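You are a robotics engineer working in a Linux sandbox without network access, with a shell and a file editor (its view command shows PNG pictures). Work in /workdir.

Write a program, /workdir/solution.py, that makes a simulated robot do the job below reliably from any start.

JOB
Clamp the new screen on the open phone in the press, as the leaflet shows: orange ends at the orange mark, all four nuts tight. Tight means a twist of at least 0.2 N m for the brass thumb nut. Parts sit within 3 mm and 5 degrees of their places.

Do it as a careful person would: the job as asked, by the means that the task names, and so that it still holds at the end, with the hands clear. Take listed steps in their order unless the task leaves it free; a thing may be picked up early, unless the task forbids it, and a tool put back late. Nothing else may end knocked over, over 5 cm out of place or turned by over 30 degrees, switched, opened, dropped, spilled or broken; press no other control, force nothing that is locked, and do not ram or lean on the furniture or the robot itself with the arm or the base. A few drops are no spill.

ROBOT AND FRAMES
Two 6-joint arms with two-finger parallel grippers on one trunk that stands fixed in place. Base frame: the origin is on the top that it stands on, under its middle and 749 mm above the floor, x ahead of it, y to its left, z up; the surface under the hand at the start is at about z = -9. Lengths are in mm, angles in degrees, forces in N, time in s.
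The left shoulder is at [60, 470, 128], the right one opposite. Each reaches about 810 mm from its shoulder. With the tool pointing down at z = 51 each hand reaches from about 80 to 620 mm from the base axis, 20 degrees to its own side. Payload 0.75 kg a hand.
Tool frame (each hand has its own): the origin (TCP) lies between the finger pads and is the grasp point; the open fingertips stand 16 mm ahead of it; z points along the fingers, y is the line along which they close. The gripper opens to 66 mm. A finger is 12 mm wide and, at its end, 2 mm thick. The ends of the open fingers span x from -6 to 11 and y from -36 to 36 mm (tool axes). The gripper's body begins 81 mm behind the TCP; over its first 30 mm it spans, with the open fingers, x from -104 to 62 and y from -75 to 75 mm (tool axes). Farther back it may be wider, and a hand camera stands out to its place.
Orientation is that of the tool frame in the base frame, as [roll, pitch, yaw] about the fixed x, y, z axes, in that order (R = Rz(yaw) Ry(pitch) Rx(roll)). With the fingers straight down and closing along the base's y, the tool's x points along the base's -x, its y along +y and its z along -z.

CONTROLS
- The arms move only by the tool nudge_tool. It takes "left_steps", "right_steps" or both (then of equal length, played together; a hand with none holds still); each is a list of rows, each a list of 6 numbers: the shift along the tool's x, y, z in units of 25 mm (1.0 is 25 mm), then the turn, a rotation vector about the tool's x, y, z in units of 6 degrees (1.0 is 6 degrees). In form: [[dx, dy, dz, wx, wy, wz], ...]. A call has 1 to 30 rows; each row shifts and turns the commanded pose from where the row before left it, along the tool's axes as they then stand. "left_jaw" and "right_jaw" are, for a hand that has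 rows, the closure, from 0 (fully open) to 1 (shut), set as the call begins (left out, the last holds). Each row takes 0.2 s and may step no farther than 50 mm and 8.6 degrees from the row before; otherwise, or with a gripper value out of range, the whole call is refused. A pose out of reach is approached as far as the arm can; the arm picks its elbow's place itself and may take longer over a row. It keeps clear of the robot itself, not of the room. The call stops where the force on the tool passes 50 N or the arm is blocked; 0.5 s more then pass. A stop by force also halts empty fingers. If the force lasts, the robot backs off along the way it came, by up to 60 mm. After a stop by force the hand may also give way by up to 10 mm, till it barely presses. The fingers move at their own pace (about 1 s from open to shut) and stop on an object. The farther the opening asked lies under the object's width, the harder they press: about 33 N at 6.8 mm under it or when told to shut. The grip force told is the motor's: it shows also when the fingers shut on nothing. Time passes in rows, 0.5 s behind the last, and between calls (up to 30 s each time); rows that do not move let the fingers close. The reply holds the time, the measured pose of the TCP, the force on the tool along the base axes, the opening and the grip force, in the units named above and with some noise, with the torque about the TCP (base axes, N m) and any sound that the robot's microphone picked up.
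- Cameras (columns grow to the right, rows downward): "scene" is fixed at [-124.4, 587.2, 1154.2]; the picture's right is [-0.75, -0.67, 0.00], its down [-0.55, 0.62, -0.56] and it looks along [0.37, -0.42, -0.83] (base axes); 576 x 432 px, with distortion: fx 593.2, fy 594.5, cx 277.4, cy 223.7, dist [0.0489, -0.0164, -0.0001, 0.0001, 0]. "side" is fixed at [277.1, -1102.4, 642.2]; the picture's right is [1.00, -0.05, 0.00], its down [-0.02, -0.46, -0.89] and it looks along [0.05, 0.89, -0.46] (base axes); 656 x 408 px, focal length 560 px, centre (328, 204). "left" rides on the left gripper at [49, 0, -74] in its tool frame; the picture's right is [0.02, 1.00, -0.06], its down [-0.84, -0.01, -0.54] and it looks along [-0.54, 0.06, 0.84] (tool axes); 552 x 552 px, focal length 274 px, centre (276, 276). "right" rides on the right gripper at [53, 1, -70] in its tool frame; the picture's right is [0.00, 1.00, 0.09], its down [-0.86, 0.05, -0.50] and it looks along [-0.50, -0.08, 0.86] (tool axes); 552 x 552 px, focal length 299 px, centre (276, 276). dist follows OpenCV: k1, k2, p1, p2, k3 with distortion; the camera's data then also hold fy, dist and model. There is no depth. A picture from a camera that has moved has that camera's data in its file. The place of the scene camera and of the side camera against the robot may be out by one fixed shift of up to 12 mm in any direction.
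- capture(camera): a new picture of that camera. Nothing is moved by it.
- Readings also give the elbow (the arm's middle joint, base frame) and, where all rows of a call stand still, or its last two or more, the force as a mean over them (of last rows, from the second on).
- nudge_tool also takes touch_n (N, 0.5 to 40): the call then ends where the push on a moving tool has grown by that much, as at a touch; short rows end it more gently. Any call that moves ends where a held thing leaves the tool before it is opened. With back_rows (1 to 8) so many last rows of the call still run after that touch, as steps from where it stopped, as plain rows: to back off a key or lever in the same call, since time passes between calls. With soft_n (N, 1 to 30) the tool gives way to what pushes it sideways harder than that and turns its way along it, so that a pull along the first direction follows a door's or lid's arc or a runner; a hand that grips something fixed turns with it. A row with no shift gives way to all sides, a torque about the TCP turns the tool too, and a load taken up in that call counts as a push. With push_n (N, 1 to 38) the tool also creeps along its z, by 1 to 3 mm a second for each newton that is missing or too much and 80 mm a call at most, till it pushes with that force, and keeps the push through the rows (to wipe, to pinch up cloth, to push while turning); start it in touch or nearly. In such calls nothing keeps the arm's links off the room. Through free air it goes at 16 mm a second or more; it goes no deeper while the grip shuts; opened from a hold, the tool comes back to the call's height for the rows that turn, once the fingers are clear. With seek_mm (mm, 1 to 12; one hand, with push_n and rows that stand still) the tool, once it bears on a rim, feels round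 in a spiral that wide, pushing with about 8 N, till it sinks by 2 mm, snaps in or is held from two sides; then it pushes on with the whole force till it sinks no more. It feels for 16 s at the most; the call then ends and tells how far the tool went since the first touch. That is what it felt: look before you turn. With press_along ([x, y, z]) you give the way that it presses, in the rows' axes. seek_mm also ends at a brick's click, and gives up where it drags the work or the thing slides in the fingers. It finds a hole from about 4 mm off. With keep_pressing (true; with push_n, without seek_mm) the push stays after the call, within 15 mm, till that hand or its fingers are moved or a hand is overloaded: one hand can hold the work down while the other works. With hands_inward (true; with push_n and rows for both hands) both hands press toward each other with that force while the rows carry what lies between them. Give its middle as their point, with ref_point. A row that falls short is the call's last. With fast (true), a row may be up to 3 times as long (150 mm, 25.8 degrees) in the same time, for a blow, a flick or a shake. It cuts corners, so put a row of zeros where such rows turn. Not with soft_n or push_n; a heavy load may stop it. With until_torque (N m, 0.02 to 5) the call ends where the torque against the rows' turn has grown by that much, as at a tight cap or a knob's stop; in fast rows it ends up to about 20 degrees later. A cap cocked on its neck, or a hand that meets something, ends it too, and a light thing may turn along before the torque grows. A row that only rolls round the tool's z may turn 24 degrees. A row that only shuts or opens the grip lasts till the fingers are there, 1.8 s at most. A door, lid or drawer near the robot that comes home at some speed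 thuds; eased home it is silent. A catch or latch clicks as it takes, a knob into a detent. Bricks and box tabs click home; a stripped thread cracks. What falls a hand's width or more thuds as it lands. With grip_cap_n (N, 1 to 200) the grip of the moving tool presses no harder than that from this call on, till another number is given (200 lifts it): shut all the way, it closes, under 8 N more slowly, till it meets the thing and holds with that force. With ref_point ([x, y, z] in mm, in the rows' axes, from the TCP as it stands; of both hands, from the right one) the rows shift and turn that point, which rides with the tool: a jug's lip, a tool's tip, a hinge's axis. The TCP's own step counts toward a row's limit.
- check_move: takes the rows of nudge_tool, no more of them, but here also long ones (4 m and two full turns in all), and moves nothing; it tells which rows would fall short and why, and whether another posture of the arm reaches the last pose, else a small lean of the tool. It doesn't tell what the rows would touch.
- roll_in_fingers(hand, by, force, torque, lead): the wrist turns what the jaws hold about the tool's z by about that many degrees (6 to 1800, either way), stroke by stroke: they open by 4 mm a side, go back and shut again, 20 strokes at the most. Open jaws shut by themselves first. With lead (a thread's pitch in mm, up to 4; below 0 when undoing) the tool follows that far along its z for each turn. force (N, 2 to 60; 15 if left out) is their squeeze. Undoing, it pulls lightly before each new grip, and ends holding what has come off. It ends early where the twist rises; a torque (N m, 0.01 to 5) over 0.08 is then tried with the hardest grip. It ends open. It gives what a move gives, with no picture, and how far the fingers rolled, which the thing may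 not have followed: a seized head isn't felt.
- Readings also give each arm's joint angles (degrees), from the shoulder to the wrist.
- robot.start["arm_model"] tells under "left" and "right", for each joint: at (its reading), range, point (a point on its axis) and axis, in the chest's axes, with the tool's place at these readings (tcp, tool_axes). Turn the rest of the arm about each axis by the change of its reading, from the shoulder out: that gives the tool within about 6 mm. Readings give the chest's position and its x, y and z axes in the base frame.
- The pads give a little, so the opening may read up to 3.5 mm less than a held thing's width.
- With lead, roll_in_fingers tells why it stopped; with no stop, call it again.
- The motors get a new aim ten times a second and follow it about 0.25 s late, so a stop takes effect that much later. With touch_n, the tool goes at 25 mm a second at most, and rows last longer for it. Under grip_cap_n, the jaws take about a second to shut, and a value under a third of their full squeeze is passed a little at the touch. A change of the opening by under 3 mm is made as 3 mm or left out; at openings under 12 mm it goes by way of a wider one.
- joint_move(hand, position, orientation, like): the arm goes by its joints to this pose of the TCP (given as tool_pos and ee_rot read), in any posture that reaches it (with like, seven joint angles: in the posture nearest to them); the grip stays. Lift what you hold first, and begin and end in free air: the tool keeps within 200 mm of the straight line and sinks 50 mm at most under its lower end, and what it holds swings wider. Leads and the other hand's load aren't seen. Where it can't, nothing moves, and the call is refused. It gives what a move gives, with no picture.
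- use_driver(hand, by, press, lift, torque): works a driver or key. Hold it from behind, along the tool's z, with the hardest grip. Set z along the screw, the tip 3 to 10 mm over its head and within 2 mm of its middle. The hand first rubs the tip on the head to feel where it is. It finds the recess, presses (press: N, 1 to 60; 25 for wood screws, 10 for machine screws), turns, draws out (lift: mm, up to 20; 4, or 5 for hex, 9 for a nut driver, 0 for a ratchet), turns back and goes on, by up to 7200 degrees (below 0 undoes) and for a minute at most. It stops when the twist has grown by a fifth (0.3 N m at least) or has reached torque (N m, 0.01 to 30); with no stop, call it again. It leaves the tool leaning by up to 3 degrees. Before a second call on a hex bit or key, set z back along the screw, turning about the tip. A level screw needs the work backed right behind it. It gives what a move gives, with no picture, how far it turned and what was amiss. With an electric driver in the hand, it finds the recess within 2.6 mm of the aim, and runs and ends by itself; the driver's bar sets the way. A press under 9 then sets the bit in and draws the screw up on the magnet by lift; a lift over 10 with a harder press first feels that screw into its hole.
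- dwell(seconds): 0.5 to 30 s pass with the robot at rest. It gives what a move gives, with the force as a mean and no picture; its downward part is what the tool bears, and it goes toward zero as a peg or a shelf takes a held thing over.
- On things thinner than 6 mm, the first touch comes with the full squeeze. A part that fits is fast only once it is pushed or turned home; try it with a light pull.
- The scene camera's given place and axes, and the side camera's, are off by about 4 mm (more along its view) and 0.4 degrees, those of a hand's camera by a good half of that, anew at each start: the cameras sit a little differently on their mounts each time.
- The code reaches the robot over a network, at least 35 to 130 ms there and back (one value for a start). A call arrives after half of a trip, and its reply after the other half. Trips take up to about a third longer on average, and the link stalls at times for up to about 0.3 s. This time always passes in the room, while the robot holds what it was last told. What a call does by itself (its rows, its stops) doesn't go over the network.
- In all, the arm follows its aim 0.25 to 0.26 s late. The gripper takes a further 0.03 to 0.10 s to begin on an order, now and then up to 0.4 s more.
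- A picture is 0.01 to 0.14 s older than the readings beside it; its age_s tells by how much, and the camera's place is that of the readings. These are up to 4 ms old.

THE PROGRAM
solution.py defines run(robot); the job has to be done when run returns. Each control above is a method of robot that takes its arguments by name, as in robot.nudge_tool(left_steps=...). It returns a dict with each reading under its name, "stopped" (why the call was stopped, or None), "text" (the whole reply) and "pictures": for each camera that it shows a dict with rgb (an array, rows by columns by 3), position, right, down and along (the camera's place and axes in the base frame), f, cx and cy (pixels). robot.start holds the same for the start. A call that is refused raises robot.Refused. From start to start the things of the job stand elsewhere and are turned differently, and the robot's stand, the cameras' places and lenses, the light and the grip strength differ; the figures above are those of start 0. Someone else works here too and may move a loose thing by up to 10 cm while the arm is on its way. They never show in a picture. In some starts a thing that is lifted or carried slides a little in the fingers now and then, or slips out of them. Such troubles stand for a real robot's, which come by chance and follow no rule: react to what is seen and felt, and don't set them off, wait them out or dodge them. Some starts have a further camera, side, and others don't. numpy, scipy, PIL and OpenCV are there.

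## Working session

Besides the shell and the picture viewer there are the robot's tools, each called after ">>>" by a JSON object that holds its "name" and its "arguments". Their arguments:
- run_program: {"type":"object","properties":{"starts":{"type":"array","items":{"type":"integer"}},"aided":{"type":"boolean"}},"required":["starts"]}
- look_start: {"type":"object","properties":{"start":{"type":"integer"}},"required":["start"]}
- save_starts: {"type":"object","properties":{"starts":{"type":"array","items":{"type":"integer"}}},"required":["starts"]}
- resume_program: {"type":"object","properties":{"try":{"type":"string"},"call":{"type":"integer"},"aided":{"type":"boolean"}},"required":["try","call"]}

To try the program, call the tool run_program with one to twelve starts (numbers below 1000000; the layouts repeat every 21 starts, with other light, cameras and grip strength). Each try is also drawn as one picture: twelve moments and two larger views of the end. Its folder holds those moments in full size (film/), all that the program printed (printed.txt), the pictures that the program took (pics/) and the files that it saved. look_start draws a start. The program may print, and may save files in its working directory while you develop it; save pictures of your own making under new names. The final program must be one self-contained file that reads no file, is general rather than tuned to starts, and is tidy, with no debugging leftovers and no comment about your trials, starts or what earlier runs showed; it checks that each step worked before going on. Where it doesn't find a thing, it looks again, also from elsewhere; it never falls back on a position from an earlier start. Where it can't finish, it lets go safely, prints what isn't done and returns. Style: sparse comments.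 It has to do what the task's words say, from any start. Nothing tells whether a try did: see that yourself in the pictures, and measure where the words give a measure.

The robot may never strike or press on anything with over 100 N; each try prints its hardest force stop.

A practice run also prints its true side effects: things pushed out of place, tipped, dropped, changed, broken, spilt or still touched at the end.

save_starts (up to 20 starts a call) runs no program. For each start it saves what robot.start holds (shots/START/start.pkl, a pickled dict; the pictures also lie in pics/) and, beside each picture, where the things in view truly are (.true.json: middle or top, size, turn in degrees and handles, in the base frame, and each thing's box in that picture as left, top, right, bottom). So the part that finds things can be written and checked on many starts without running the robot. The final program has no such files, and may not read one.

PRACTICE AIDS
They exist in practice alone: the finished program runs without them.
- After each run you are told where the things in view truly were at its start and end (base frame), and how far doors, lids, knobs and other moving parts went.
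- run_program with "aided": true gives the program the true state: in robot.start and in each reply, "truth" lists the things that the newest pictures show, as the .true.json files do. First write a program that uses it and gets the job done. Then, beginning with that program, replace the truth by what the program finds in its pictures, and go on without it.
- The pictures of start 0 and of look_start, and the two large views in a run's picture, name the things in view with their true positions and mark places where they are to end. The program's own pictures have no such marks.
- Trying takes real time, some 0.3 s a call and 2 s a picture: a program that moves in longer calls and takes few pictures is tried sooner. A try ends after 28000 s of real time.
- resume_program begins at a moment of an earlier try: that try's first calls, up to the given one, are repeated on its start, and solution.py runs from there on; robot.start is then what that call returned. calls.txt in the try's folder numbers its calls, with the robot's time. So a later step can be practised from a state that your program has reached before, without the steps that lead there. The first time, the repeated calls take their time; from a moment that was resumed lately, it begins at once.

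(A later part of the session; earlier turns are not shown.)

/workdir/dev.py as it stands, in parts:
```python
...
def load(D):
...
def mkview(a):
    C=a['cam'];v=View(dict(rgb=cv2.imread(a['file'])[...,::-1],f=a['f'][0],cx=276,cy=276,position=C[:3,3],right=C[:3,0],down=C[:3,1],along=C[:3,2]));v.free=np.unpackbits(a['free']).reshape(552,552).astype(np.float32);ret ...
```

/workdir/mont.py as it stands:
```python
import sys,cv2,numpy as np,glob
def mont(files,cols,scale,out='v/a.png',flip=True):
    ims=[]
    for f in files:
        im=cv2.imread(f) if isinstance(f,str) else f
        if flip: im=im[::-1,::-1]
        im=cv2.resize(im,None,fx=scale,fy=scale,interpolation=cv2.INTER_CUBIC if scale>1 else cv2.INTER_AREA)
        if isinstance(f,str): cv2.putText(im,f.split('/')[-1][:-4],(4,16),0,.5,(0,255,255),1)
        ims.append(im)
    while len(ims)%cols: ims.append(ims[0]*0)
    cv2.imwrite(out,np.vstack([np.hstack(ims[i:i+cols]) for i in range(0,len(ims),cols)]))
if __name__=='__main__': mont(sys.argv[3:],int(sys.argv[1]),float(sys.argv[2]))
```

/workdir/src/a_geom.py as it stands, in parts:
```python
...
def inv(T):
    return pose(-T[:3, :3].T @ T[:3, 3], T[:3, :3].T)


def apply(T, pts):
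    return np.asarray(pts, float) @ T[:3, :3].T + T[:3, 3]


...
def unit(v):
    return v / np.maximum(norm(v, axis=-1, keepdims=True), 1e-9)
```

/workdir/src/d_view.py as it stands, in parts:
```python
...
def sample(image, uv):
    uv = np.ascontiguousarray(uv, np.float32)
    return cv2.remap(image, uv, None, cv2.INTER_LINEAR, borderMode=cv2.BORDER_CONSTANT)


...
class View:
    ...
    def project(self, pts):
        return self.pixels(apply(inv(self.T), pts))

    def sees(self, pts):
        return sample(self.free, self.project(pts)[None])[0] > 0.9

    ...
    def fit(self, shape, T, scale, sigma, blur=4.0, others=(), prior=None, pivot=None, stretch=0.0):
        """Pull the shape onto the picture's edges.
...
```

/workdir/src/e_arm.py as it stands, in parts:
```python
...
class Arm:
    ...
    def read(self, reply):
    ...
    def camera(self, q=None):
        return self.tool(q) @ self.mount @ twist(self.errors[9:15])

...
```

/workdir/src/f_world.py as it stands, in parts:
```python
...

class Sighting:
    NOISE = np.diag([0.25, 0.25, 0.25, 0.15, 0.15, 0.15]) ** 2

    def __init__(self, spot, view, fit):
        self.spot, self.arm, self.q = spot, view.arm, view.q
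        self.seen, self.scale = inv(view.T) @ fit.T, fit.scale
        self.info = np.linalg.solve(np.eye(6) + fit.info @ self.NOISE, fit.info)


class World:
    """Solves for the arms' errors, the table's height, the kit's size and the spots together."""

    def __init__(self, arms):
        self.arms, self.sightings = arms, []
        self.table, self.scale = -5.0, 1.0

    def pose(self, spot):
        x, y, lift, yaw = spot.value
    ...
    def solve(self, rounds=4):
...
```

```bash
cd /workdir && for k in 1 14 8; do grep slow runs/015_start$k/out.txt | grep -o 'tq [-0-9.]*' | tr -d '\ntq'; echo; grep slow runs/015_start$k/out.txt | tail -2;  grep -E 'firm|step|reply|now|Err' runs/015_start$k/out.txt | sed 's/\.0\b//g' | cut -c1-230 ; done
```

```text
 0.04 0.12 0.1 0.07 0.11 0.09 0.11 0.06 0.08 0.06 0.13 0.11 0.09 0.07 0.12 0.06 0.09 0.05 0.06 0.09 0.1 0.11 0.13 0.06 0.14 0.31
[107] slow [-4.46  0.27  8.13] w 24.5 32.4 q6 -127.3 lag -0.48 tq 0.14 [0.8, -3.1, 0.6] nut -175.0 0 [48.0, 61.0] base [293.0, 78.0, 25.0] 92.0 203.6
[108] slow [-3.63  1.76  8.15] w 24.5 32.8 q6 -150.7 lag -0.66 tq 0.31 [1.1, -3.7, -1.6] nut 163.0 0 [48.0, 61.0] base [293.0, 78.0, 25.0] 92.0 206.0
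[114] firm [ 1.26 -3.56  7.33] w 24.5 32.7 q6 0.3 lag 0.09 tq 0 [0.1, 0.9, -0.2] nut 163 0 [48, 61] base [293, 78, 25] 92 214.8
[126] step 4.5 -8.5 [0.36 0.37 0.37 0.38 0.33 0.27 0.21 0.22 0.12 0.07 0.11 0.29] [24.5 24.7 24.7 25.  25.  25.  25.  25.  24.7 24.7 24.5 24.5] [163 163 163 163 163 163 163 163 163 163 163 163]
[126] step [-0.48 -4.54  7.74] w 24.5 32.9 q6 -29.1 lag -0.87 tq 0.29 [2.7, -5.3, -0.1] nut 163 0 [48, 61] base [293, 78, 25] 92 236.4
[132] firm [ 1.31 -3.66  8.8 ] w 24.5 32.9 q6 0.1 lag 0.33 tq -0.07 [-2.4, 4.7, 0.2] nut 163 0 [48, 61] base [293, 78, 25] 92 244.3
[144] step 2 -8.5 [0.38 0.46 0.37 0.34 0.28 0.3  0.21 0.16 0.12 0.05 0.19 0.25] [24.5 24.7 24.7 25.  25.  25.  25.  25.  24.7 24.7 24.5 24.5] [163 163 163 163 163 163 163 163 163 163 163 163]
[144] step [-0.44 -2.44  8.65] w 24.5 33 q6 -29.2 lag -0.89 tq 0.25 [-0.3, -0.9, 2.5] nut 163 0 [48, 61] base [293, 78, 25] 92 265.9
[150] firm [ 2.57 -6.24  8.58] w 24.2 32.9 q6 -0.1 lag -0.29 tq 0 [2.5, -6, 0] nut 163 0 [48, 61] base [293, 78, 25] 92 273.4
[162] step 7 -8.5 [0.3  0.42 0.35 0.31 0.35 0.14 0.12 0.19 0.24 0.25 0.33 0.35] [24.5 24.5 24.7 24.7 24.7 24.7 24.5 24.2 24.  24.  24.  24. ] [163 163 163 163 163 163 163 163 163 162 162 162]
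[162] step [ -1.03 -11.53   8.79] w 24 33.2 q6 -28.9 lag -0.93 tq 0.35 [0.3, -9.3, -0.5] nut 162 0 [48, 61] base [292, 78, 25] 92 295
[168] firm [ 0.9  -2.33  1.  ] w 24.5 32.6 q6 0 lag 0.01 tq -0.03 [2.5, -2.3, 0.7] nut 162 0 [48, 61] base [292, 78, 25] 92 302.9
[180] step 4 -15 [0.32 0.38 0.34 0.31 0.31 0.25 0.24 0.13 0.09 0.08 0.09 0.23] [24.5 24.5 24.7 24.7 24.7 25.  24.7 24.7 24.7 24.7 24.5 24.5] [162 162 162 162 162 162 162 162 162 162 162 162]
[180] step [-0.41 -3.92  1.13] w 24.5 32.3 q6 -28.8 lag -1.26 tq 0.23 [0.9, -4.1, -2.1] nut 162 0 [48, 61] base [292, 78, 25] 92 324.6
[182] base now 0.588811088599065 [ 0.98  0.89  0.14  0.1  -0.25 -0.94]
 0.1 0.09 0.0 0.1 0.05 0.07 0.09 0.14 -0.01 0.04 0.08 0.04 0.04 0.15 0.22
[88] slow [0.33 4.78 7.83] w 28.1 33.6 q6 135.3 lag -0.21 tq 0.15 [-1.3, 2.2, -0.5] nut -155.0 0 [51.0, 66.0] base [333.0, 94.0, 26.0] -94.0 171.3
[89] slow [1.91 4.46 7.73] w 27.5 33.1 q6 111.0 lag -0.61 tq 0.22 [-3.2, 3.2, -0.1] nut -171.0 0 [51.0, 66.0] base [333.0, 94.0, 26.0] -94.0 173.7
[95] firm [ 2.95 -4.02  7.87] w 28.1 33 q6 0.2 lag 0.26 tq -0.09 [-1.3, 0.2, 2.4] nut -171 0 [51, 66] base [333, 94, 26] -94 181.5
[107] step 4.5 -8.5 [0.3  0.18 0.2  0.3  0.42 0.55 0.65 0.61 0.61 0.56 0.5  0.31] [27.9 27.9 27.5 27.5 27.3 27.3 27.5 27.5 27.9 27.9 27.9 27.5] [-171 -171 -171 -171 -171 -171 -171 -171 -171 -172 -172 -172]
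[107] step [ 0.17 -7.43  8.32] w 27.5 32.5 q6 -28.9 lag -1.09 tq 0.31 [3.6, -8.6, -2.5] nut -172 0 [51, 66] base [332, 95, 26] -95 202.9
[111] firm [ 1.74 -1.05  7.64] w 28.1 32.7 q6 0 lag 0.41 tq -0.07 [2.9, -5.2, 0] nut -172 0 [51, 66] base [332, 95, 26] -95 207.8
[123] step 2 -8.5 [0.32 0.21 0.14 0.24 0.36 0.49 0.59 0.59 0.5  0.51 0.41 0.38] [28.1 27.9 27.7 27.5 27.5 27.5 27.5 27.7 27.9 28.1 28.1 28.1] [-172 -172 -172 -172 -172 -172 -172 -172 -172 -172 -172 -172]
[123] step [-0.24 -2.34  8.14] w 28.1 33 q6 -29.3 lag -0.9 tq 0.38 [-1, -0.1, 0.5] nut -172 0 [51, 66] base [332, 95, 26] -95 229.1
[127] firm [ 4.55 -5.22  8.39] w 27.9 32.7 q6 0.1 lag 0.31 tq -0.01 [-2.8, 5.1, 0.5] nut -172 0 [51, 66] base [332, 95, 26] -95 233.9
[139] step 7 -8.5 [0.15 0.26 0.32 0.33 0.33 0.48 0.46 0.43 0.12 0.16 0.16 0.23] [27.7 27.3 27.3 27.3 27.3 27.3 27.3 27.3 27.3 26.9 26.5 26.2] [-172 -172 -172 -172 -172 -172 -172 -172 -172 -172 -172 -172]
[139] step [  0.65 -10.52   8.55] w 26.2 33.2 q6 -29.3 lag -0.56 tq 0.23 [1.9, -9, -3.2] nut -172 0 [51, 66] base [332, 95, 26] -95 255.3
[143] firm [ 3.26 -3.06  1.44] w 27.9 33.2 q6 0.2 lag 0.17 tq -0.14 [-1.5, 1.2, 2.6] nut -172 0 [51, 66] base [332, 95, 26] -95 260.2
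[155] step 4 -15 [0.32 0.34 0.19 0.22 0.36 0.48 0.6  0.59 0.55 0.58 0.53 0.29] [27.9 27.7 27.7 27.3 27.3 27.3 27.5 27.7 27.7 27.7 27.7 27.3] [-172 -172 -172 -172 -172 -172 -172 -172 -172 -172 -172 -172]
[155] step [ 0.26 -7.27  1.71] w 27.3 33.1 q6 -29.7 lag -0.25 tq 0.29 [3.8, -9.9, -4.4] nut -172 0 [51, 66] base [332, 95, 26] -95 281.5
[157] base now 0.5667850983254825 [-2.43 -2.15  0.14  0.1   0.18 -1.41]
 0.11 0.06 0.08 0.12 0.09 0.03 0.09 0.07 0.09 0.08 0.07 0.02 0.1 0.09 0.11 0.13 0.06 0.24
[97] slow [3.22 0.53 7.08] w 25.2 33.4 q6 60.9 lag -0.11 tq 0.06 [-3.3, 4.8, -1.4] nut 141.0 0 [48.0, 62.0] base [280.0, 91.0, 25.0] -81.0 193.0
[98] slow [ 2.83 -1.37  6.99] w 25.2 33.1 q6 36.7 lag -0.8 tq 0.24 [-3.7, 7.4, -1.0] nut 117.0 0 [48.0, 62.0] base [280.0, 91.0, 25.0] -81.0 195.5
[104] firm [ 1.05 -3.7   7.76] w 25.5 32.7 q6 0.2 lag -0.03 tq 0.04 [2.9, -5.5, -0.3] nut 117 0 [48, 62] base [280, 91, 25] -81 203.4
[116] step 4.5 -8.5 [0.25 0.31 0.27 0.47 0.41 0.31 0.3  0.39 0.46 0.63 0.7  0.68] [25.5 25.5 25.5 25.5 25.2 25.2 25.  24.8 24.8 24.8 24.8 25. ] [115 112 110 109 109 109 109 109 109 108 108 108]
[116] step [-1.24 -6.01  7.85] w 25 33.2 q6 -28.8 lag -1.53 tq 0.68 [0.5, -5.2, -0.9] nut 108 0 [48, 62] base [280, 91, 25] -81 225.7
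[122] firm [ 0.75 -2.1   8.67] w 25.2 32.7 q6 0.1 lag 0.11 tq -0.06 [-0.7, 2.5, 0.4] nut 108 0 [48, 62] base [280, 91, 25] -81 233.5
[134] step 2 -8.5 [0.56 0.57 0.52 0.47 0.42 0.38 0.27 0.34 0.46 0.58 0.66 0.64] [25.2 25.5 25.5 25.5 25.2 25.2 25.  25.  24.8 24.8 25.  25.2] [108 108 108 108 108 108 108 108 108 108 108 108]
[134] step [-1.16 -3.51  8.35] w 25.2 32.9 q6 -29.1 lag -1.38 tq 0.64 [-1, -5.6, 2.4] nut 108 0 [48, 62] base [280, 91, 25] -81 255.8
[140] firm [ 3.25 -7.01  7.55] w 25 33.3 q6 -0.1 lag -0.09 tq -0.04 [-2.3, -0.7, 0.8] nut 108 0 [48, 62] base [280, 91, 25] -81 264.5
[152] step 7 -8.5 [0.57 0.47 0.27 0.3  0.37 0.37 0.2  0.49 0.21 0.23 0.26 0.3 ] [25.  25.  24.8 24.5 24.2 24.  24.  24.  23.8 23.2 22.8 22.2] [108 107 107 107 107 107 106 106 106 106 106 106]
[152] step [-1.02 -8.91  7.83] w 22.2 32.9 q6 -29.2 lag -0.86 tq 0.3 [0.8, -4.3, -4.2] nut 106 0 [48, 62] base [280, 94, 25] -84 286.9
[158] firm [ 4.1  -1.76  1.99] w 24.8 33.1 q6 0.1 lag -0.04 tq -0.09 [2.6, -4.2, 1.1] nut 106 0 [48, 62] base [280, 94, 25] -84 295.2
[170] step 4 -15 [0.51 0.48 0.33 0.3  0.33 0.37 0.51 0.48 0.46 0.29 0.16 0.24] [24.8 24.8 24.8 24.5 24.2 24.  24.  24.  23.8 23.2 22.8 22.2] [106 106 106 106 106 106 106 106 106 106 106 106]
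[170] step [-1.37 -8.4   2.13] w 22.2 32.9 q6 -29.7 lag -0.61 tq 0.24 [1.3, -9.5, -0.5] nut 106 0 [48, 62] base [279, 94, 25] -84 317.5
[172] base now 0.5850012286231586 [-3.41 -0.38  0.4  -0.35  0.25 -3.24]
```

```bash
cd /workdir
python3 - <<'EOF'
p='/workdir/src/b_shape.py';s=open(p).read()
s=s.rstrip()+'''

    def distance(self, pts):
        return np.min([(pts @ planes[:, :3].T + planes[:, 3]).max(1) for planes in self.planes])


'''
open(p,'w').write(s)
p='/workdir/src/f_world.py';s=open(p).read()
a=s.index('class Sighting');b=s.index('class World')
s=s[:a]+'''class Sighting:
    """A part's pose against a hand camera. Of a rough one, distance and tilt count for little."""

    def __init__(self, spot, view, fit, rough=False):
        self.spot, self.arm, self.q = spot, view.arm, view.q
        self.seen, self.scale = inv(view.T) @ fit.T, fit.scale
        noise = np.diag([0.25, 0.25, 0.25, 0.15 + 5 * rough, 0.15 + 5 * rough, 0.15]) ** 2
        ray = unit(inv(self.seen)[:3, 3])
        noise[:3, :3] += rough * np.outer(ray, ray) * 30 ** 2
        self.info = np.linalg.solve(np.eye(6) + fit.info @ noise, fit.info)


'''+s[b:]
open(p,'w').write(s)
EOF
cat > c8.py <<'EOF'
from dev import *
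ALL=pickle.load(open('c5.pkl','rb'))
P={'red bed block':[(x,y,8) for x in(-12,0,12) for y in(-10,10)],'blue end nest':[(8.8,y,29) for y in(-25,-10,10,25)],'green rubber pad':[(x,y,8) for x in(-40,0,40) for y in(-15,15)],'black cross bar':[(0,y,9) for y in(-30,-10,10,30)],'brass thumb nut':[(8,0,14),(-8,0,14),(0,8,14),(0,-8,14)],'pressure plate':[(x,y,6) for x in(-40,0,40) for y in(-15,15)],'new screen':[(54,y,2.5) for y in(-12,0,12)],'open phone body':[(52,y,7) for y in(-12,0,12)],'press base':[(83.5,y,12) for y in(-20,0,20)]}
R={k:[] for k in P};cache={}
for a in ALL:
    if a['file'] not in cache: cache={a['file']:mkview(a)}
    v=cache[a['file']];p=apply(a['T'],np.array(P[a['name']])*a['s']);ok=v.sees(p)
    if ok.sum()<2: continue
    c=np.median(sample(v.rgb,v.project(p[ok])[None])[0],0).astype(np.float32)
    h=cv2.cvtColor(c[None,None]/255,cv2.COLOR_RGB2HSV)[0,0];h[0]=(h[0]+60)%360-60;R[a['name']].append(h)
for k,v in R.items(): print(f'{k:18}',len(v),*np.percentile(v,[0,2,10,50,90,98,100],axis=0).T)
EOF
python3 c8.py
```

```text
red bed block      64 [-5.31 -5.13 -3.24  3.72 10.85 11.78 12.36] [0.64 0.64 0.66 0.72 0.77 0.82 0.83] [0.47 0.5  0.56 0.65 0.76 0.81 0.91]
blue end nest      88 [210.92 211.83 213.03 216.5  221.21 222.25 222.49] [0.56 0.59 0.63 0.71 0.76 0.79 0.81] [0.49 0.51 0.57 0.71 0.89 0.96 1.  ]
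green rubber pad   111 [140.11 140.8  143.54 150.89 156.63 158.46 158.65] [0.52 0.53 0.56 0.63 0.68 0.7  0.71] [0.42 0.48 0.53 0.61 0.72 0.79 0.81]
black cross bar    119 [-60.   -60.   -12.   192.86 270.   285.   293.33] [0.01 0.02 0.03 0.09 0.14 0.17 0.2 ] [0.12 0.13 0.15 0.19 0.26 0.3  0.38]
brass thumb nut    191 [ 25.71  34.01  35.35  42.64  56.56  63.11 182.22] [0.05 0.25 0.53 0.66 0.72 0.75 0.8 ] [0.31 0.38 0.44 0.66 0.99 1.   1.  ]
pressure plate     60 [-60.   -60.   -50.14 182.15 287.68 296.25 296.84] [0.   0.   0.02 0.05 0.1  0.13 0.13] [0.45 0.47 0.48 0.59 0.72 0.97 1.  ]
new screen         65 [15.61 15.8  18.03 21.76 26.92 30.64 30.8 ] [0.6  0.64 0.7  0.77 0.83 0.87 0.87] [0.62 0.63 0.77 0.89 0.98 1.   1.  ]
open phone body    42 [15.56 16.44 17.72 24.67 27.7  28.82 30.19] [0.63 0.68 0.71 0.77 0.84 0.87 0.89] [0.64 0.66 0.79 0.91 0.99 1.   1.  ]
press base         144 [13.19 13.99 17.48 23.63 28.03 29.48 30.16] [0.56 0.64 0.72 0.77 0.83 0.86 0.87] [0.56 0.63 0.69 0.86 0.99 1.   1.  ]
```

```bash
cd /workdir && ls && wc -l src/* && cat build.py hooks.py
```

```text
ba.py
build.py
c1.py
c2.pkl
c2.py
c3.py
c4.py
c5.pkl
c5.py
c6.py
c7.py
c8.py
dev.py
hooks.py
kin.py
lay.py
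layouts.pkl
m1.pkl
m1.py
m2.pkl
m2.py
m3.pkl
m3.py
m4.py
m5.py
m6.py
m7.py
mont.py
pics
r1.py
runs
shots
show_truth.py
solution.py
src
start0
v
x1.py
x2.py
x3.py
x4.py
xlib.py
   66 src/a_geom.py
   96 src/b_shape.py
  112 src/b_tparts.py
   46 src/c_kin.py
  142 src/d_view.py
  197 src/e_arm.py
   69 src/f_world.py
  728 total
import glob,sys
s=''.join(open(f).read() for f in sorted(glob.glob('/workdir/src/*.py')))
if len(sys.argv)>1:
    for f in sys.argv[2:]: s+='\n'+open(f).read()
    s+=open('/workdir/hooks.py').read()
open('/workdir/solution.py','w').write(s.rstrip()+'\n');compile(s,'s','exec')

# ======== development hooks
import pickle, time, traceback
np.set_printoptions(precision=2, suppress=True, linewidth=200)
OUT=open('out.txt','w');CALLS=[]
def dbg(*a): print(f'[{len(CALLS)}]',*a,file=OUT,flush=True)
class Spy:
    def __init__(s,r): s._r=r;s.start=r.start;s.Refused=r.Refused;s.truth=r.start.get('truth');s.t=0
    def __getattr__(s,name):
        f=getattr(s._r,name)
        def g(**kw):
            try: o=f(**kw)
            except s._r.Refused as e:
                CALLS.append((name,kw,str(e)));dbg('REFUSED',name,e);raise
            CALLS.append((name,kw,{k:({c:{a:b for a,b in p.items() if a!='rgb'} for c,p in v.items()} if k=='pictures' else v) for k,v in o.items()}))
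            s.truth=o.get('truth',s.truth);s.t=o.get('time_s',s.t)
            extra=[l for l in o['text'].split('\n') if not l.startswith(('left_','right_','chest','time_s','taken','every row')) and 'joints allow' not in l]
            if extra or o['stopped']: dbg('  reply',name,o['stopped'],extra)
            return o
        return g
_run=run
def run(robot):
    global SPY
    SPY=Spy(robot);t=time.process_time()
    try: _run(SPY)
    except Exception: dbg(traceback.format_exc());print('CRASH')
    dbg('cpu',round(time.process_time()-t),'t',SPY.t)
    pickle.dump((robot.start,CALLS),open('calls.pkl','wb'))
```

```bash
cd /workdir && cat src/a_geom.py src/b_shape.py src/b_tparts.py src/c_kin.py
```

```text
"""Clamp a new screen on an open phone in the screen press."""
import itertools

import cv2
import numpy as np
from scipy.spatial import ConvexHull
from scipy.spatial.transform import Rotation

X, Y, Z = np.eye(3)
DEG = np.pi / 180
norm = np.linalg.norm


# ---------------------------------------------------------------- poses (mm, degrees)

def rot(vec):
    return cv2.Rodrigues(np.asarray(vec, float) * DEG)[0]


def rotvec(R):
    return Rotation.from_matrix(R[:3, :3]).as_rotvec(degrees=True)


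def pose(p=(0, 0, 0), R=None, yaw=0.0):
    T = np.eye(4)
    T[:3, :3] = rot(Z * yaw) if R is None else R
    T[:3, 3] = p
    return T


def inv(T):
    return pose(-T[:3, :3].T @ T[:3, 3], T[:3, :3].T)


def apply(T, pts):
    return np.asarray(pts, float) @ T[:3, :3].T + T[:3, 3]


def twist(d):
    return pose(d[:3], rot(d[3:6]))


def untwist(T):
    return np.r_[T[:3, 3], rotvec(T)]


def raised(T, dz):
    return pose(Z * dz) @ T


def yaw_of(T):
    return np.degrees(np.arctan2(T[1, 0] - T[0, 1], T[0, 0] + T[1, 1]))


def tilt_of(T):
    return np.degrees(np.arccos(np.clip(T[2, 2], -1, 1)))


def wrap(angle, period=360.0):
    return (angle + period / 2) % period - period / 2


def unit(v):
    return v / np.maximum(norm(v, axis=-1, keepdims=True), 1e-9)


# ---------------------------------------------------------------- shapes of the parts

def outline(length, width, radius=0.0, at=(0, 0)):
    """Counter-clockwise corner points of a rounded rectangle."""
    pts = []
    for k, (sx, sy) in enumerate([(1, 1), (-1, 1), (-1, -1), (1, -1)]):
        for a in np.linspace(90 * k, 90 * k + 90, 4 if radius else 1) * DEG:
            pts.append([sx * (length / 2 - radius) + radius * np.cos(a),
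                        sy * (width / 2 - radius) + radius * np.sin(a)])
    return np.array(pts) + at


def circle(radius, at=(0, 0), n=16):
    a = np.arange(n) * 2 * np.pi / n
    return np.c_[np.cos(a), np.sin(a)] * radius / np.cos(np.pi / n) + at


def level(pts, z):
    return np.c_[pts, np.full(len(pts), float(z))]


class Shape:
    """Edge samples of a part, and convex solids that tell which of them are hidden."""

    def __init__(self, spacing):
        self.spacing = spacing
        self.rows = np.zeros((0, 13))
        self.rounds, self.solids, self.planes = [], [], []

    def line(self, a, b, n1, n2, weight=1.0):
        a, b = np.array(a, float), np.array(b, float)
        n = max(1, int(norm(b - a) / self.spacing + 0.37))
        pts = a + np.outer((np.arange(n) + 0.5) / n, b - a)
        rest = np.tile(np.r_[unit(b - a), n1, n2, weight], (n, 1))
        self.rows = np.vstack([self.rows, np.c_[pts, rest]])

    def loop(self, pts, z, face=Z, walled=False, weight=1.0):
        pts = level(pts, z)
        for a, b in zip(pts, np.roll(pts, -1, 0)):
            self.line(a, b, face, np.cross(unit(b - a), Z) if walled else face, weight)

    def solid(self, pts):
        self.solids.append(np.array(pts, float))
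        self.planes.append(np.unique(ConvexHull(pts).equations.round(4), axis=0))

    def prism(self, pts, z0, z1, top=1.0, foot=0.5, upright=0.0):
        self.solid(np.vstack([level(pts, z0), level(pts, z1)]))
        if top:
            self.loop(pts, z1, Z, True, top)
        if foot:
            self.loop(pts, z0, -Z, True, foot)
        if upright:
            normals = np.cross(unit(level(np.roll(pts, -1, 0) - pts, 0)), Z)
            for p, n1, n2 in zip(pts, normals, np.roll(normals, 1, 0)):
                self.line([*p, z0], [*p, z1], n1, n2, upright)

    def cylinder(self, at, radius, z0, z1, top=1.0, foot=0.5, side=1.0, n=16):
        self.prism(circle(radius, at, n), z0, z1, top, foot)
        count = max(1, int((z1 - z0) / 2.5 + 0.37))
        for z in z0 + (np.arange(count) + 0.5) / count * (z1 - z0):
            self.rounds.append([*at, z, radius, side])

    def samples(self, eye):
        """All edge points, their tangents and weights; those facing away weigh nothing."""
        pts, tangent, n1, n2, weight = np.split(self.rows, [3, 6, 9, 12], axis=1)
        sight = unit(eye - pts)
        facing = np.maximum((n1 * sight).sum(1), (n2 * sight).sum(1))
        weight = weight[:, 0] * (facing > 0.1)
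        if self.rounds:
            axis, radius, side = np.split(np.array(self.rounds), [3, 4], axis=1)
            flat = (eye - axis) * [1, 1, 0]
            c = np.minimum(radius / (norm(flat, axis=1, keepdims=True) + 1e-6), 1)
            mid = axis + unit(flat) * radius * c
            off = np.cross(Z, unit(flat)) * radius * np.sqrt(1 - c * c)
            side = side[:, 0] * (c[:, 0] < 0.8) * np.minimum(1, 1.5 * norm(unit(eye - axis)[:, :2], axis=1))
            pts = np.vstack([pts, mid + off, mid - off])
            tangent = np.vstack([tangent, np.tile(Z, (2 * len(mid), 1))])
            weight = np.r_[weight, side, side]
        return pts, tangent, weight

    def hides(self, eye, pts, grow=-0.25):
        hidden = np.zeros(len(pts), bool)
        for planes in self.planes:
            start = pts @ planes[:, :3].T + planes[:, 3] - grow
            slope = (eye - pts) @ planes[:, :3].T
            slope[np.abs(slope) < 1e-9] = 1e-9
            t = -start / slope
            enter = np.where(slope < 0, t, 0).max(1).clip(0)
            leave = np.where(slope > 0, t, 1).min(1).clip(None, 1)
            hidden |= enter < leave
        return hidden

    def distance(self, pts):
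        return np.min([(pts @ planes[:, :3].T + planes[:, 3]).max(1) for planes in self.planes])


DECK, POST_TOP, STUD_TOP = 12.0, 44.2, 63.3
STUDS = [(38.25 * a, 47.3 * b) for a in (-1, 1) for b in (-1, 1)]


def press_shape():
    s = Shape(4)
    s.prism(outline(179.6, 123.8, 5), 0, DECK - 0.15, foot=0.2)
    s.loop(outline(8.2, 58.8, 1, (83.75, 0)), DECK)
    s.loop(outline(51.6, 8.8, 0, (0, -52.15)), DECK)
    for x, y in STUDS:
        a, b = np.sign([x, y])
        s.cylinder((x, y), 7, DECK, POST_TOP, top=0.6, foot=0.2, side=0.5)
        s.cylinder((x, y), 2.8, POST_TOP, STUD_TOP, top=0.3, foot=0, side=0.5, n=8)
        s.cylinder((55.35 * a, 17.1 * b), 2.1, DECK, 18.1, top=0.6, foot=0.3, side=0.6, n=8)
        s.prism(outline(9.6, 2, 0, (17.7 * a, 19.5 * b)), DECK, 13.1, top=0.3, foot=0.3)
        if b > 0:
            s.prism(outline(2, 41, 0, (23.55 * a, 0)), DECK, 13.1, top=0.3, foot=0.3)
    return s


def nest_shape():
    s = Shape(2.5)
    s.prism(outline(25, 70), 0, 7.7, top=0, foot=0.7, upright=1)
    s.line([-12.5, -35, 7.7], [-12.5, 35, 7.7], Z, -X, 0.7)
    s.solid([[x, y, z] for y in (-35, 35) for x, z in [(12.5, 7.7), (12.5, 29), (5.1, 29), (3.1, 25.6), (3.1, 7.7)]])
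    s.loop(outline(7.4, 70, 0, (8.8, 0)), 29, Z, True)
    for z in (7.7, 25.6):
        s.line([3.1, -29.7, z], [3.1, 29.7, z], -X, -X, 0.3)
    for a in (-1, 1):
        profile = [(35, 7.7), (35, 29), (31.7, 29), (29.7, 25.6), (29.7, 7.7)]
        s.solid([[x, a * y, z] for x in (-10.6, 3.1) for y, z in profile])
        s.loop(outline(13.7, 3.3, 0, (-3.75, 33.35 * a)), 29, Z, True)
        s.line([12.5, 35 * a, 7.7], [12.5, 35 * a, 29], X, a * Y)
        s.line([-10.6, 35 * a, 7.7], [-10.6, 35 * a, 29], -X, a * Y)
        s.line([-10.6, 29.7 * a, 7.7], [-10.6, 29.7 * a, 25.6], -X, -a * Y, 0.5)
        s.loop(circle(3.4, (-4.55, 17 * a), 12), 7.7, weight=0.7)
    return s


def slab_shape(length, width, height, radius, top=1.0, foot=0.5, prints=()):
    s = Shape(2.5 if length > 60 else 1.5)
    s.prism(outline(length, width, radius), 0, height, top, foot)
    for pts in prints:
        s.loop(pts, height)
    return s


def phone_shape():
    s = slab_shape(124, 58, 7, 8, top=0, foot=0.1, prints=[
        outline(120.3, 54.3, 6.5), outline(12.3, 44.4, 2, (51.8, 0))])
    for pts in [[(-44, 25), (-44, 11.3), (39.8, 11.3), (39.8, 25)], [(44, 7.3), (22.3, 7.3), (22.3, -23.3), (44, -23.3)],
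                [(-5.5, 13), (-5.5, 23)], [(13.3, 13), (13.3, 23)]]:
        for a, b in zip(pts, pts[1:]):
            s.line([*a, 7], [*b, 7], Z, Z)
    return s


def screen_shape():
    return slab_shape(123.3, 57.5, 2.5, 7, prints=[outline(12, 44.5, 2, (54, 0)), outline(31.4, 13.2, 0, (-34.25, -14.15))])


def bar_shape():
    s = Shape(2)
    s.prism(outline(17.8, 115.9), 0, 8.8, foot=0.7, upright=1)
    for y in (-47.25, 47.25):
        s.loop(circle(3.65, (0, y)), 8.8)
    return s


def nut_shape():
    s = Shape(2)
    s.cylinder((0, 0), 13.2, 4.2, 13.2, top=0, foot=0.4, n=32)
    s.loop(circle(13.1, n=40), 13.9)
    s.loop(circle(3.15), 13.9)
    return s


def finger_shape(opening):
    s = Shape(2)
    for a in (-1, 1):
        def at(*pts):
            return (np.array(pts) + [0.75, opening / 2, 0]) * [1, a, 1]
        far, near, outer = at([-1.3, 0, 14.5], [8.65, 0, 14.5], [8.65, 1.35, 14.5])
        ends = at([-14.3, 2.1, -40], [19.9, 0, -30], [19.9, 13.95, -30])
        for p, q, weight in [(far, near, 3), (near, outer, 2), (far, ends[0], 1), (near, ends[1], 0.3), (outer, ends[2], 1)]:
            s.line(p, q, -Z, -Z, weight)
        s.solids.append(at([-2, 0, 15], [9, 0, 15], [9, 1.6, 15], [-20, 1, -60], [28, 0, -60], [28, 23, -60]))
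        s.solids.append(at(*itertools.product((-24, 20), (-6, 25), (-58, -80))))
    return s


class Kind:
    """A sort of part: `period` is the turn that leaves it looking the same, `grips` maps the hand's
    yaw on it to the width held, `tips` is where the fingertips go, `guide` how deep its seat is."""

    def __init__(self, name, shape, size, period, grips=None, tips=(0, 0, 1.8), guide=0.0, lift=0.0):
        self.name, self.shape, self.size, self.period = name, shape, np.array(size, float), period
        self.grips, self.tips, self.guide, self.lift = grips, np.array(tips, float), guide, lift


RIBS = 11.0
PRESS = Kind("press base", press_shape(), (180, 124, STUD_TOP), 360)
BED = Kind("bed", slab_shape(43.8, 35.9, 7.8, 3), (44, 36, 8), 180, {0: 36, 180: 36, 90: 44, 270: 44}, (0, 0, 2.2), 1.2)
NEST = Kind("nest", nest_shape(), (25, 70, 29), 360, {90: 9.4, 270: 9.4}, (7.8, 0, 12), 6.2)
PHONE = Kind("phone", phone_shape(), (124, 58, 7), 360, {0: 58, 180: 58}, (0, 0, -1), 21, RIBS)
SCREEN = Kind("screen", screen_shape(), (124, 58, 2.5), 360, {0: 58, 180: 58}, (0, 0, -1.8), 14, RIBS)
PAD = Kind("pad", slab_shape(122.9, 56.8, 7.8, 6.7), (123, 57, 8), 180, {0: 57, 180: 57}, guide=11.5)
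PLATE = Kind("plate", slab_shape(123, 57.4, 5.9, 6.8, foot=0.2), (123, 57.4, 6), 180, {0: 57.4, 180: 57.4}, (0, 0, 0), 3.5, RIBS)
BAR = Kind("bar", bar_shape(), (18, 116, 9), 180, {90: 18, 270: 18}, guide=19.2)
NUT = Kind("nut", nut_shape(), (27, 27, 14), 30, {yaw: 27 for yaw in range(0, 360, 30)})


# ---------------------------------------------------------------- arm kinematics

UPPER_ARM, FOREARM, HAND = np.array([59.55, 0.0, 300.0]), 300.05, 199.7
LOW = np.array([-170, -100, 24, -170, -100, -171.0])
HIGH = np.array([170, 68, 176, 170, 123, 171.0])
TOOL_AXES = np.array([[0, 0, 1], [0, 1, 0], [-1, 0, 0.0]])
POINT_DOWN = np.diag([-1.0, 1, -1])


def tool_down(p, yaw, pitch=0.0):
    """Fingers down, the camera looking toward yaw; pitch leans the fingers that way too."""
    return pose(p, rot(Z * yaw) @ rot(-Y * pitch) @ POINT_DOWN)


class Chain:
    def __init__(self, shoulder, sign):
        self.shoulder, self.sign = np.array(shoulder, float), sign

    def frames(self, q):
        """The tool pose, and a point and the direction of each joint's axis."""
        s, R, p = self.sign, np.eye(3), self.shoulder
        points, axes = [], []
        links = [0 * X, UPPER_ARM, FOREARM * X, 0 * X, 0 * X, HAND * X]
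        for axis, angle, link in zip([s * Z, Y, Y, s * X, Y, s * X], q - 90 * np.eye(6)[2], links):
            points.append(p)
            axes.append(R @ axis)
            R = R @ rot(axis * angle)
            p = p + R @ link
        return pose(p, R @ TOOL_AXES), np.array(points), np.array(axes)

    def forward(self, q):
        return self.frames(q)[0]

    def inverse(self, T):
        w = T[:3, 3] - HAND * T[:3, 2] - self.shoulder
        upper, bend = norm(UPPER_ARM), np.arctan2(UPPER_ARM[0], UPPER_ARM[2])
        c = (w @ w - upper ** 2 - FOREARM ** 2) / (2 * upper * FOREARM)
        elbow = np.arccos(np.clip(c, -1, 1))
        waist = np.arctan2(w[1], w[0])
        lean = np.arctan2(norm(w[:2]), w[2]) - np.arctan2(FOREARM * np.sin(elbow), upper + FOREARM * np.cos(elbow))
        M = (rot(Z * waist / DEG) @ rot(Y * ((lean + elbow) / DEG - 90))).T @ T[:3, :3] @ TOOL_AXES.T
        wrist = np.arctan2(M[1, 0], -M[2, 0]), np.arccos(np.clip(M[0, 0], -1, 1)), np.arctan2(M[0, 1], M[0, 2])
        s = self.sign
        return np.degrees([s * waist, lean - bend, elbow + bend, s * wrist[0], wrist[1], s * wrist[2]])
```

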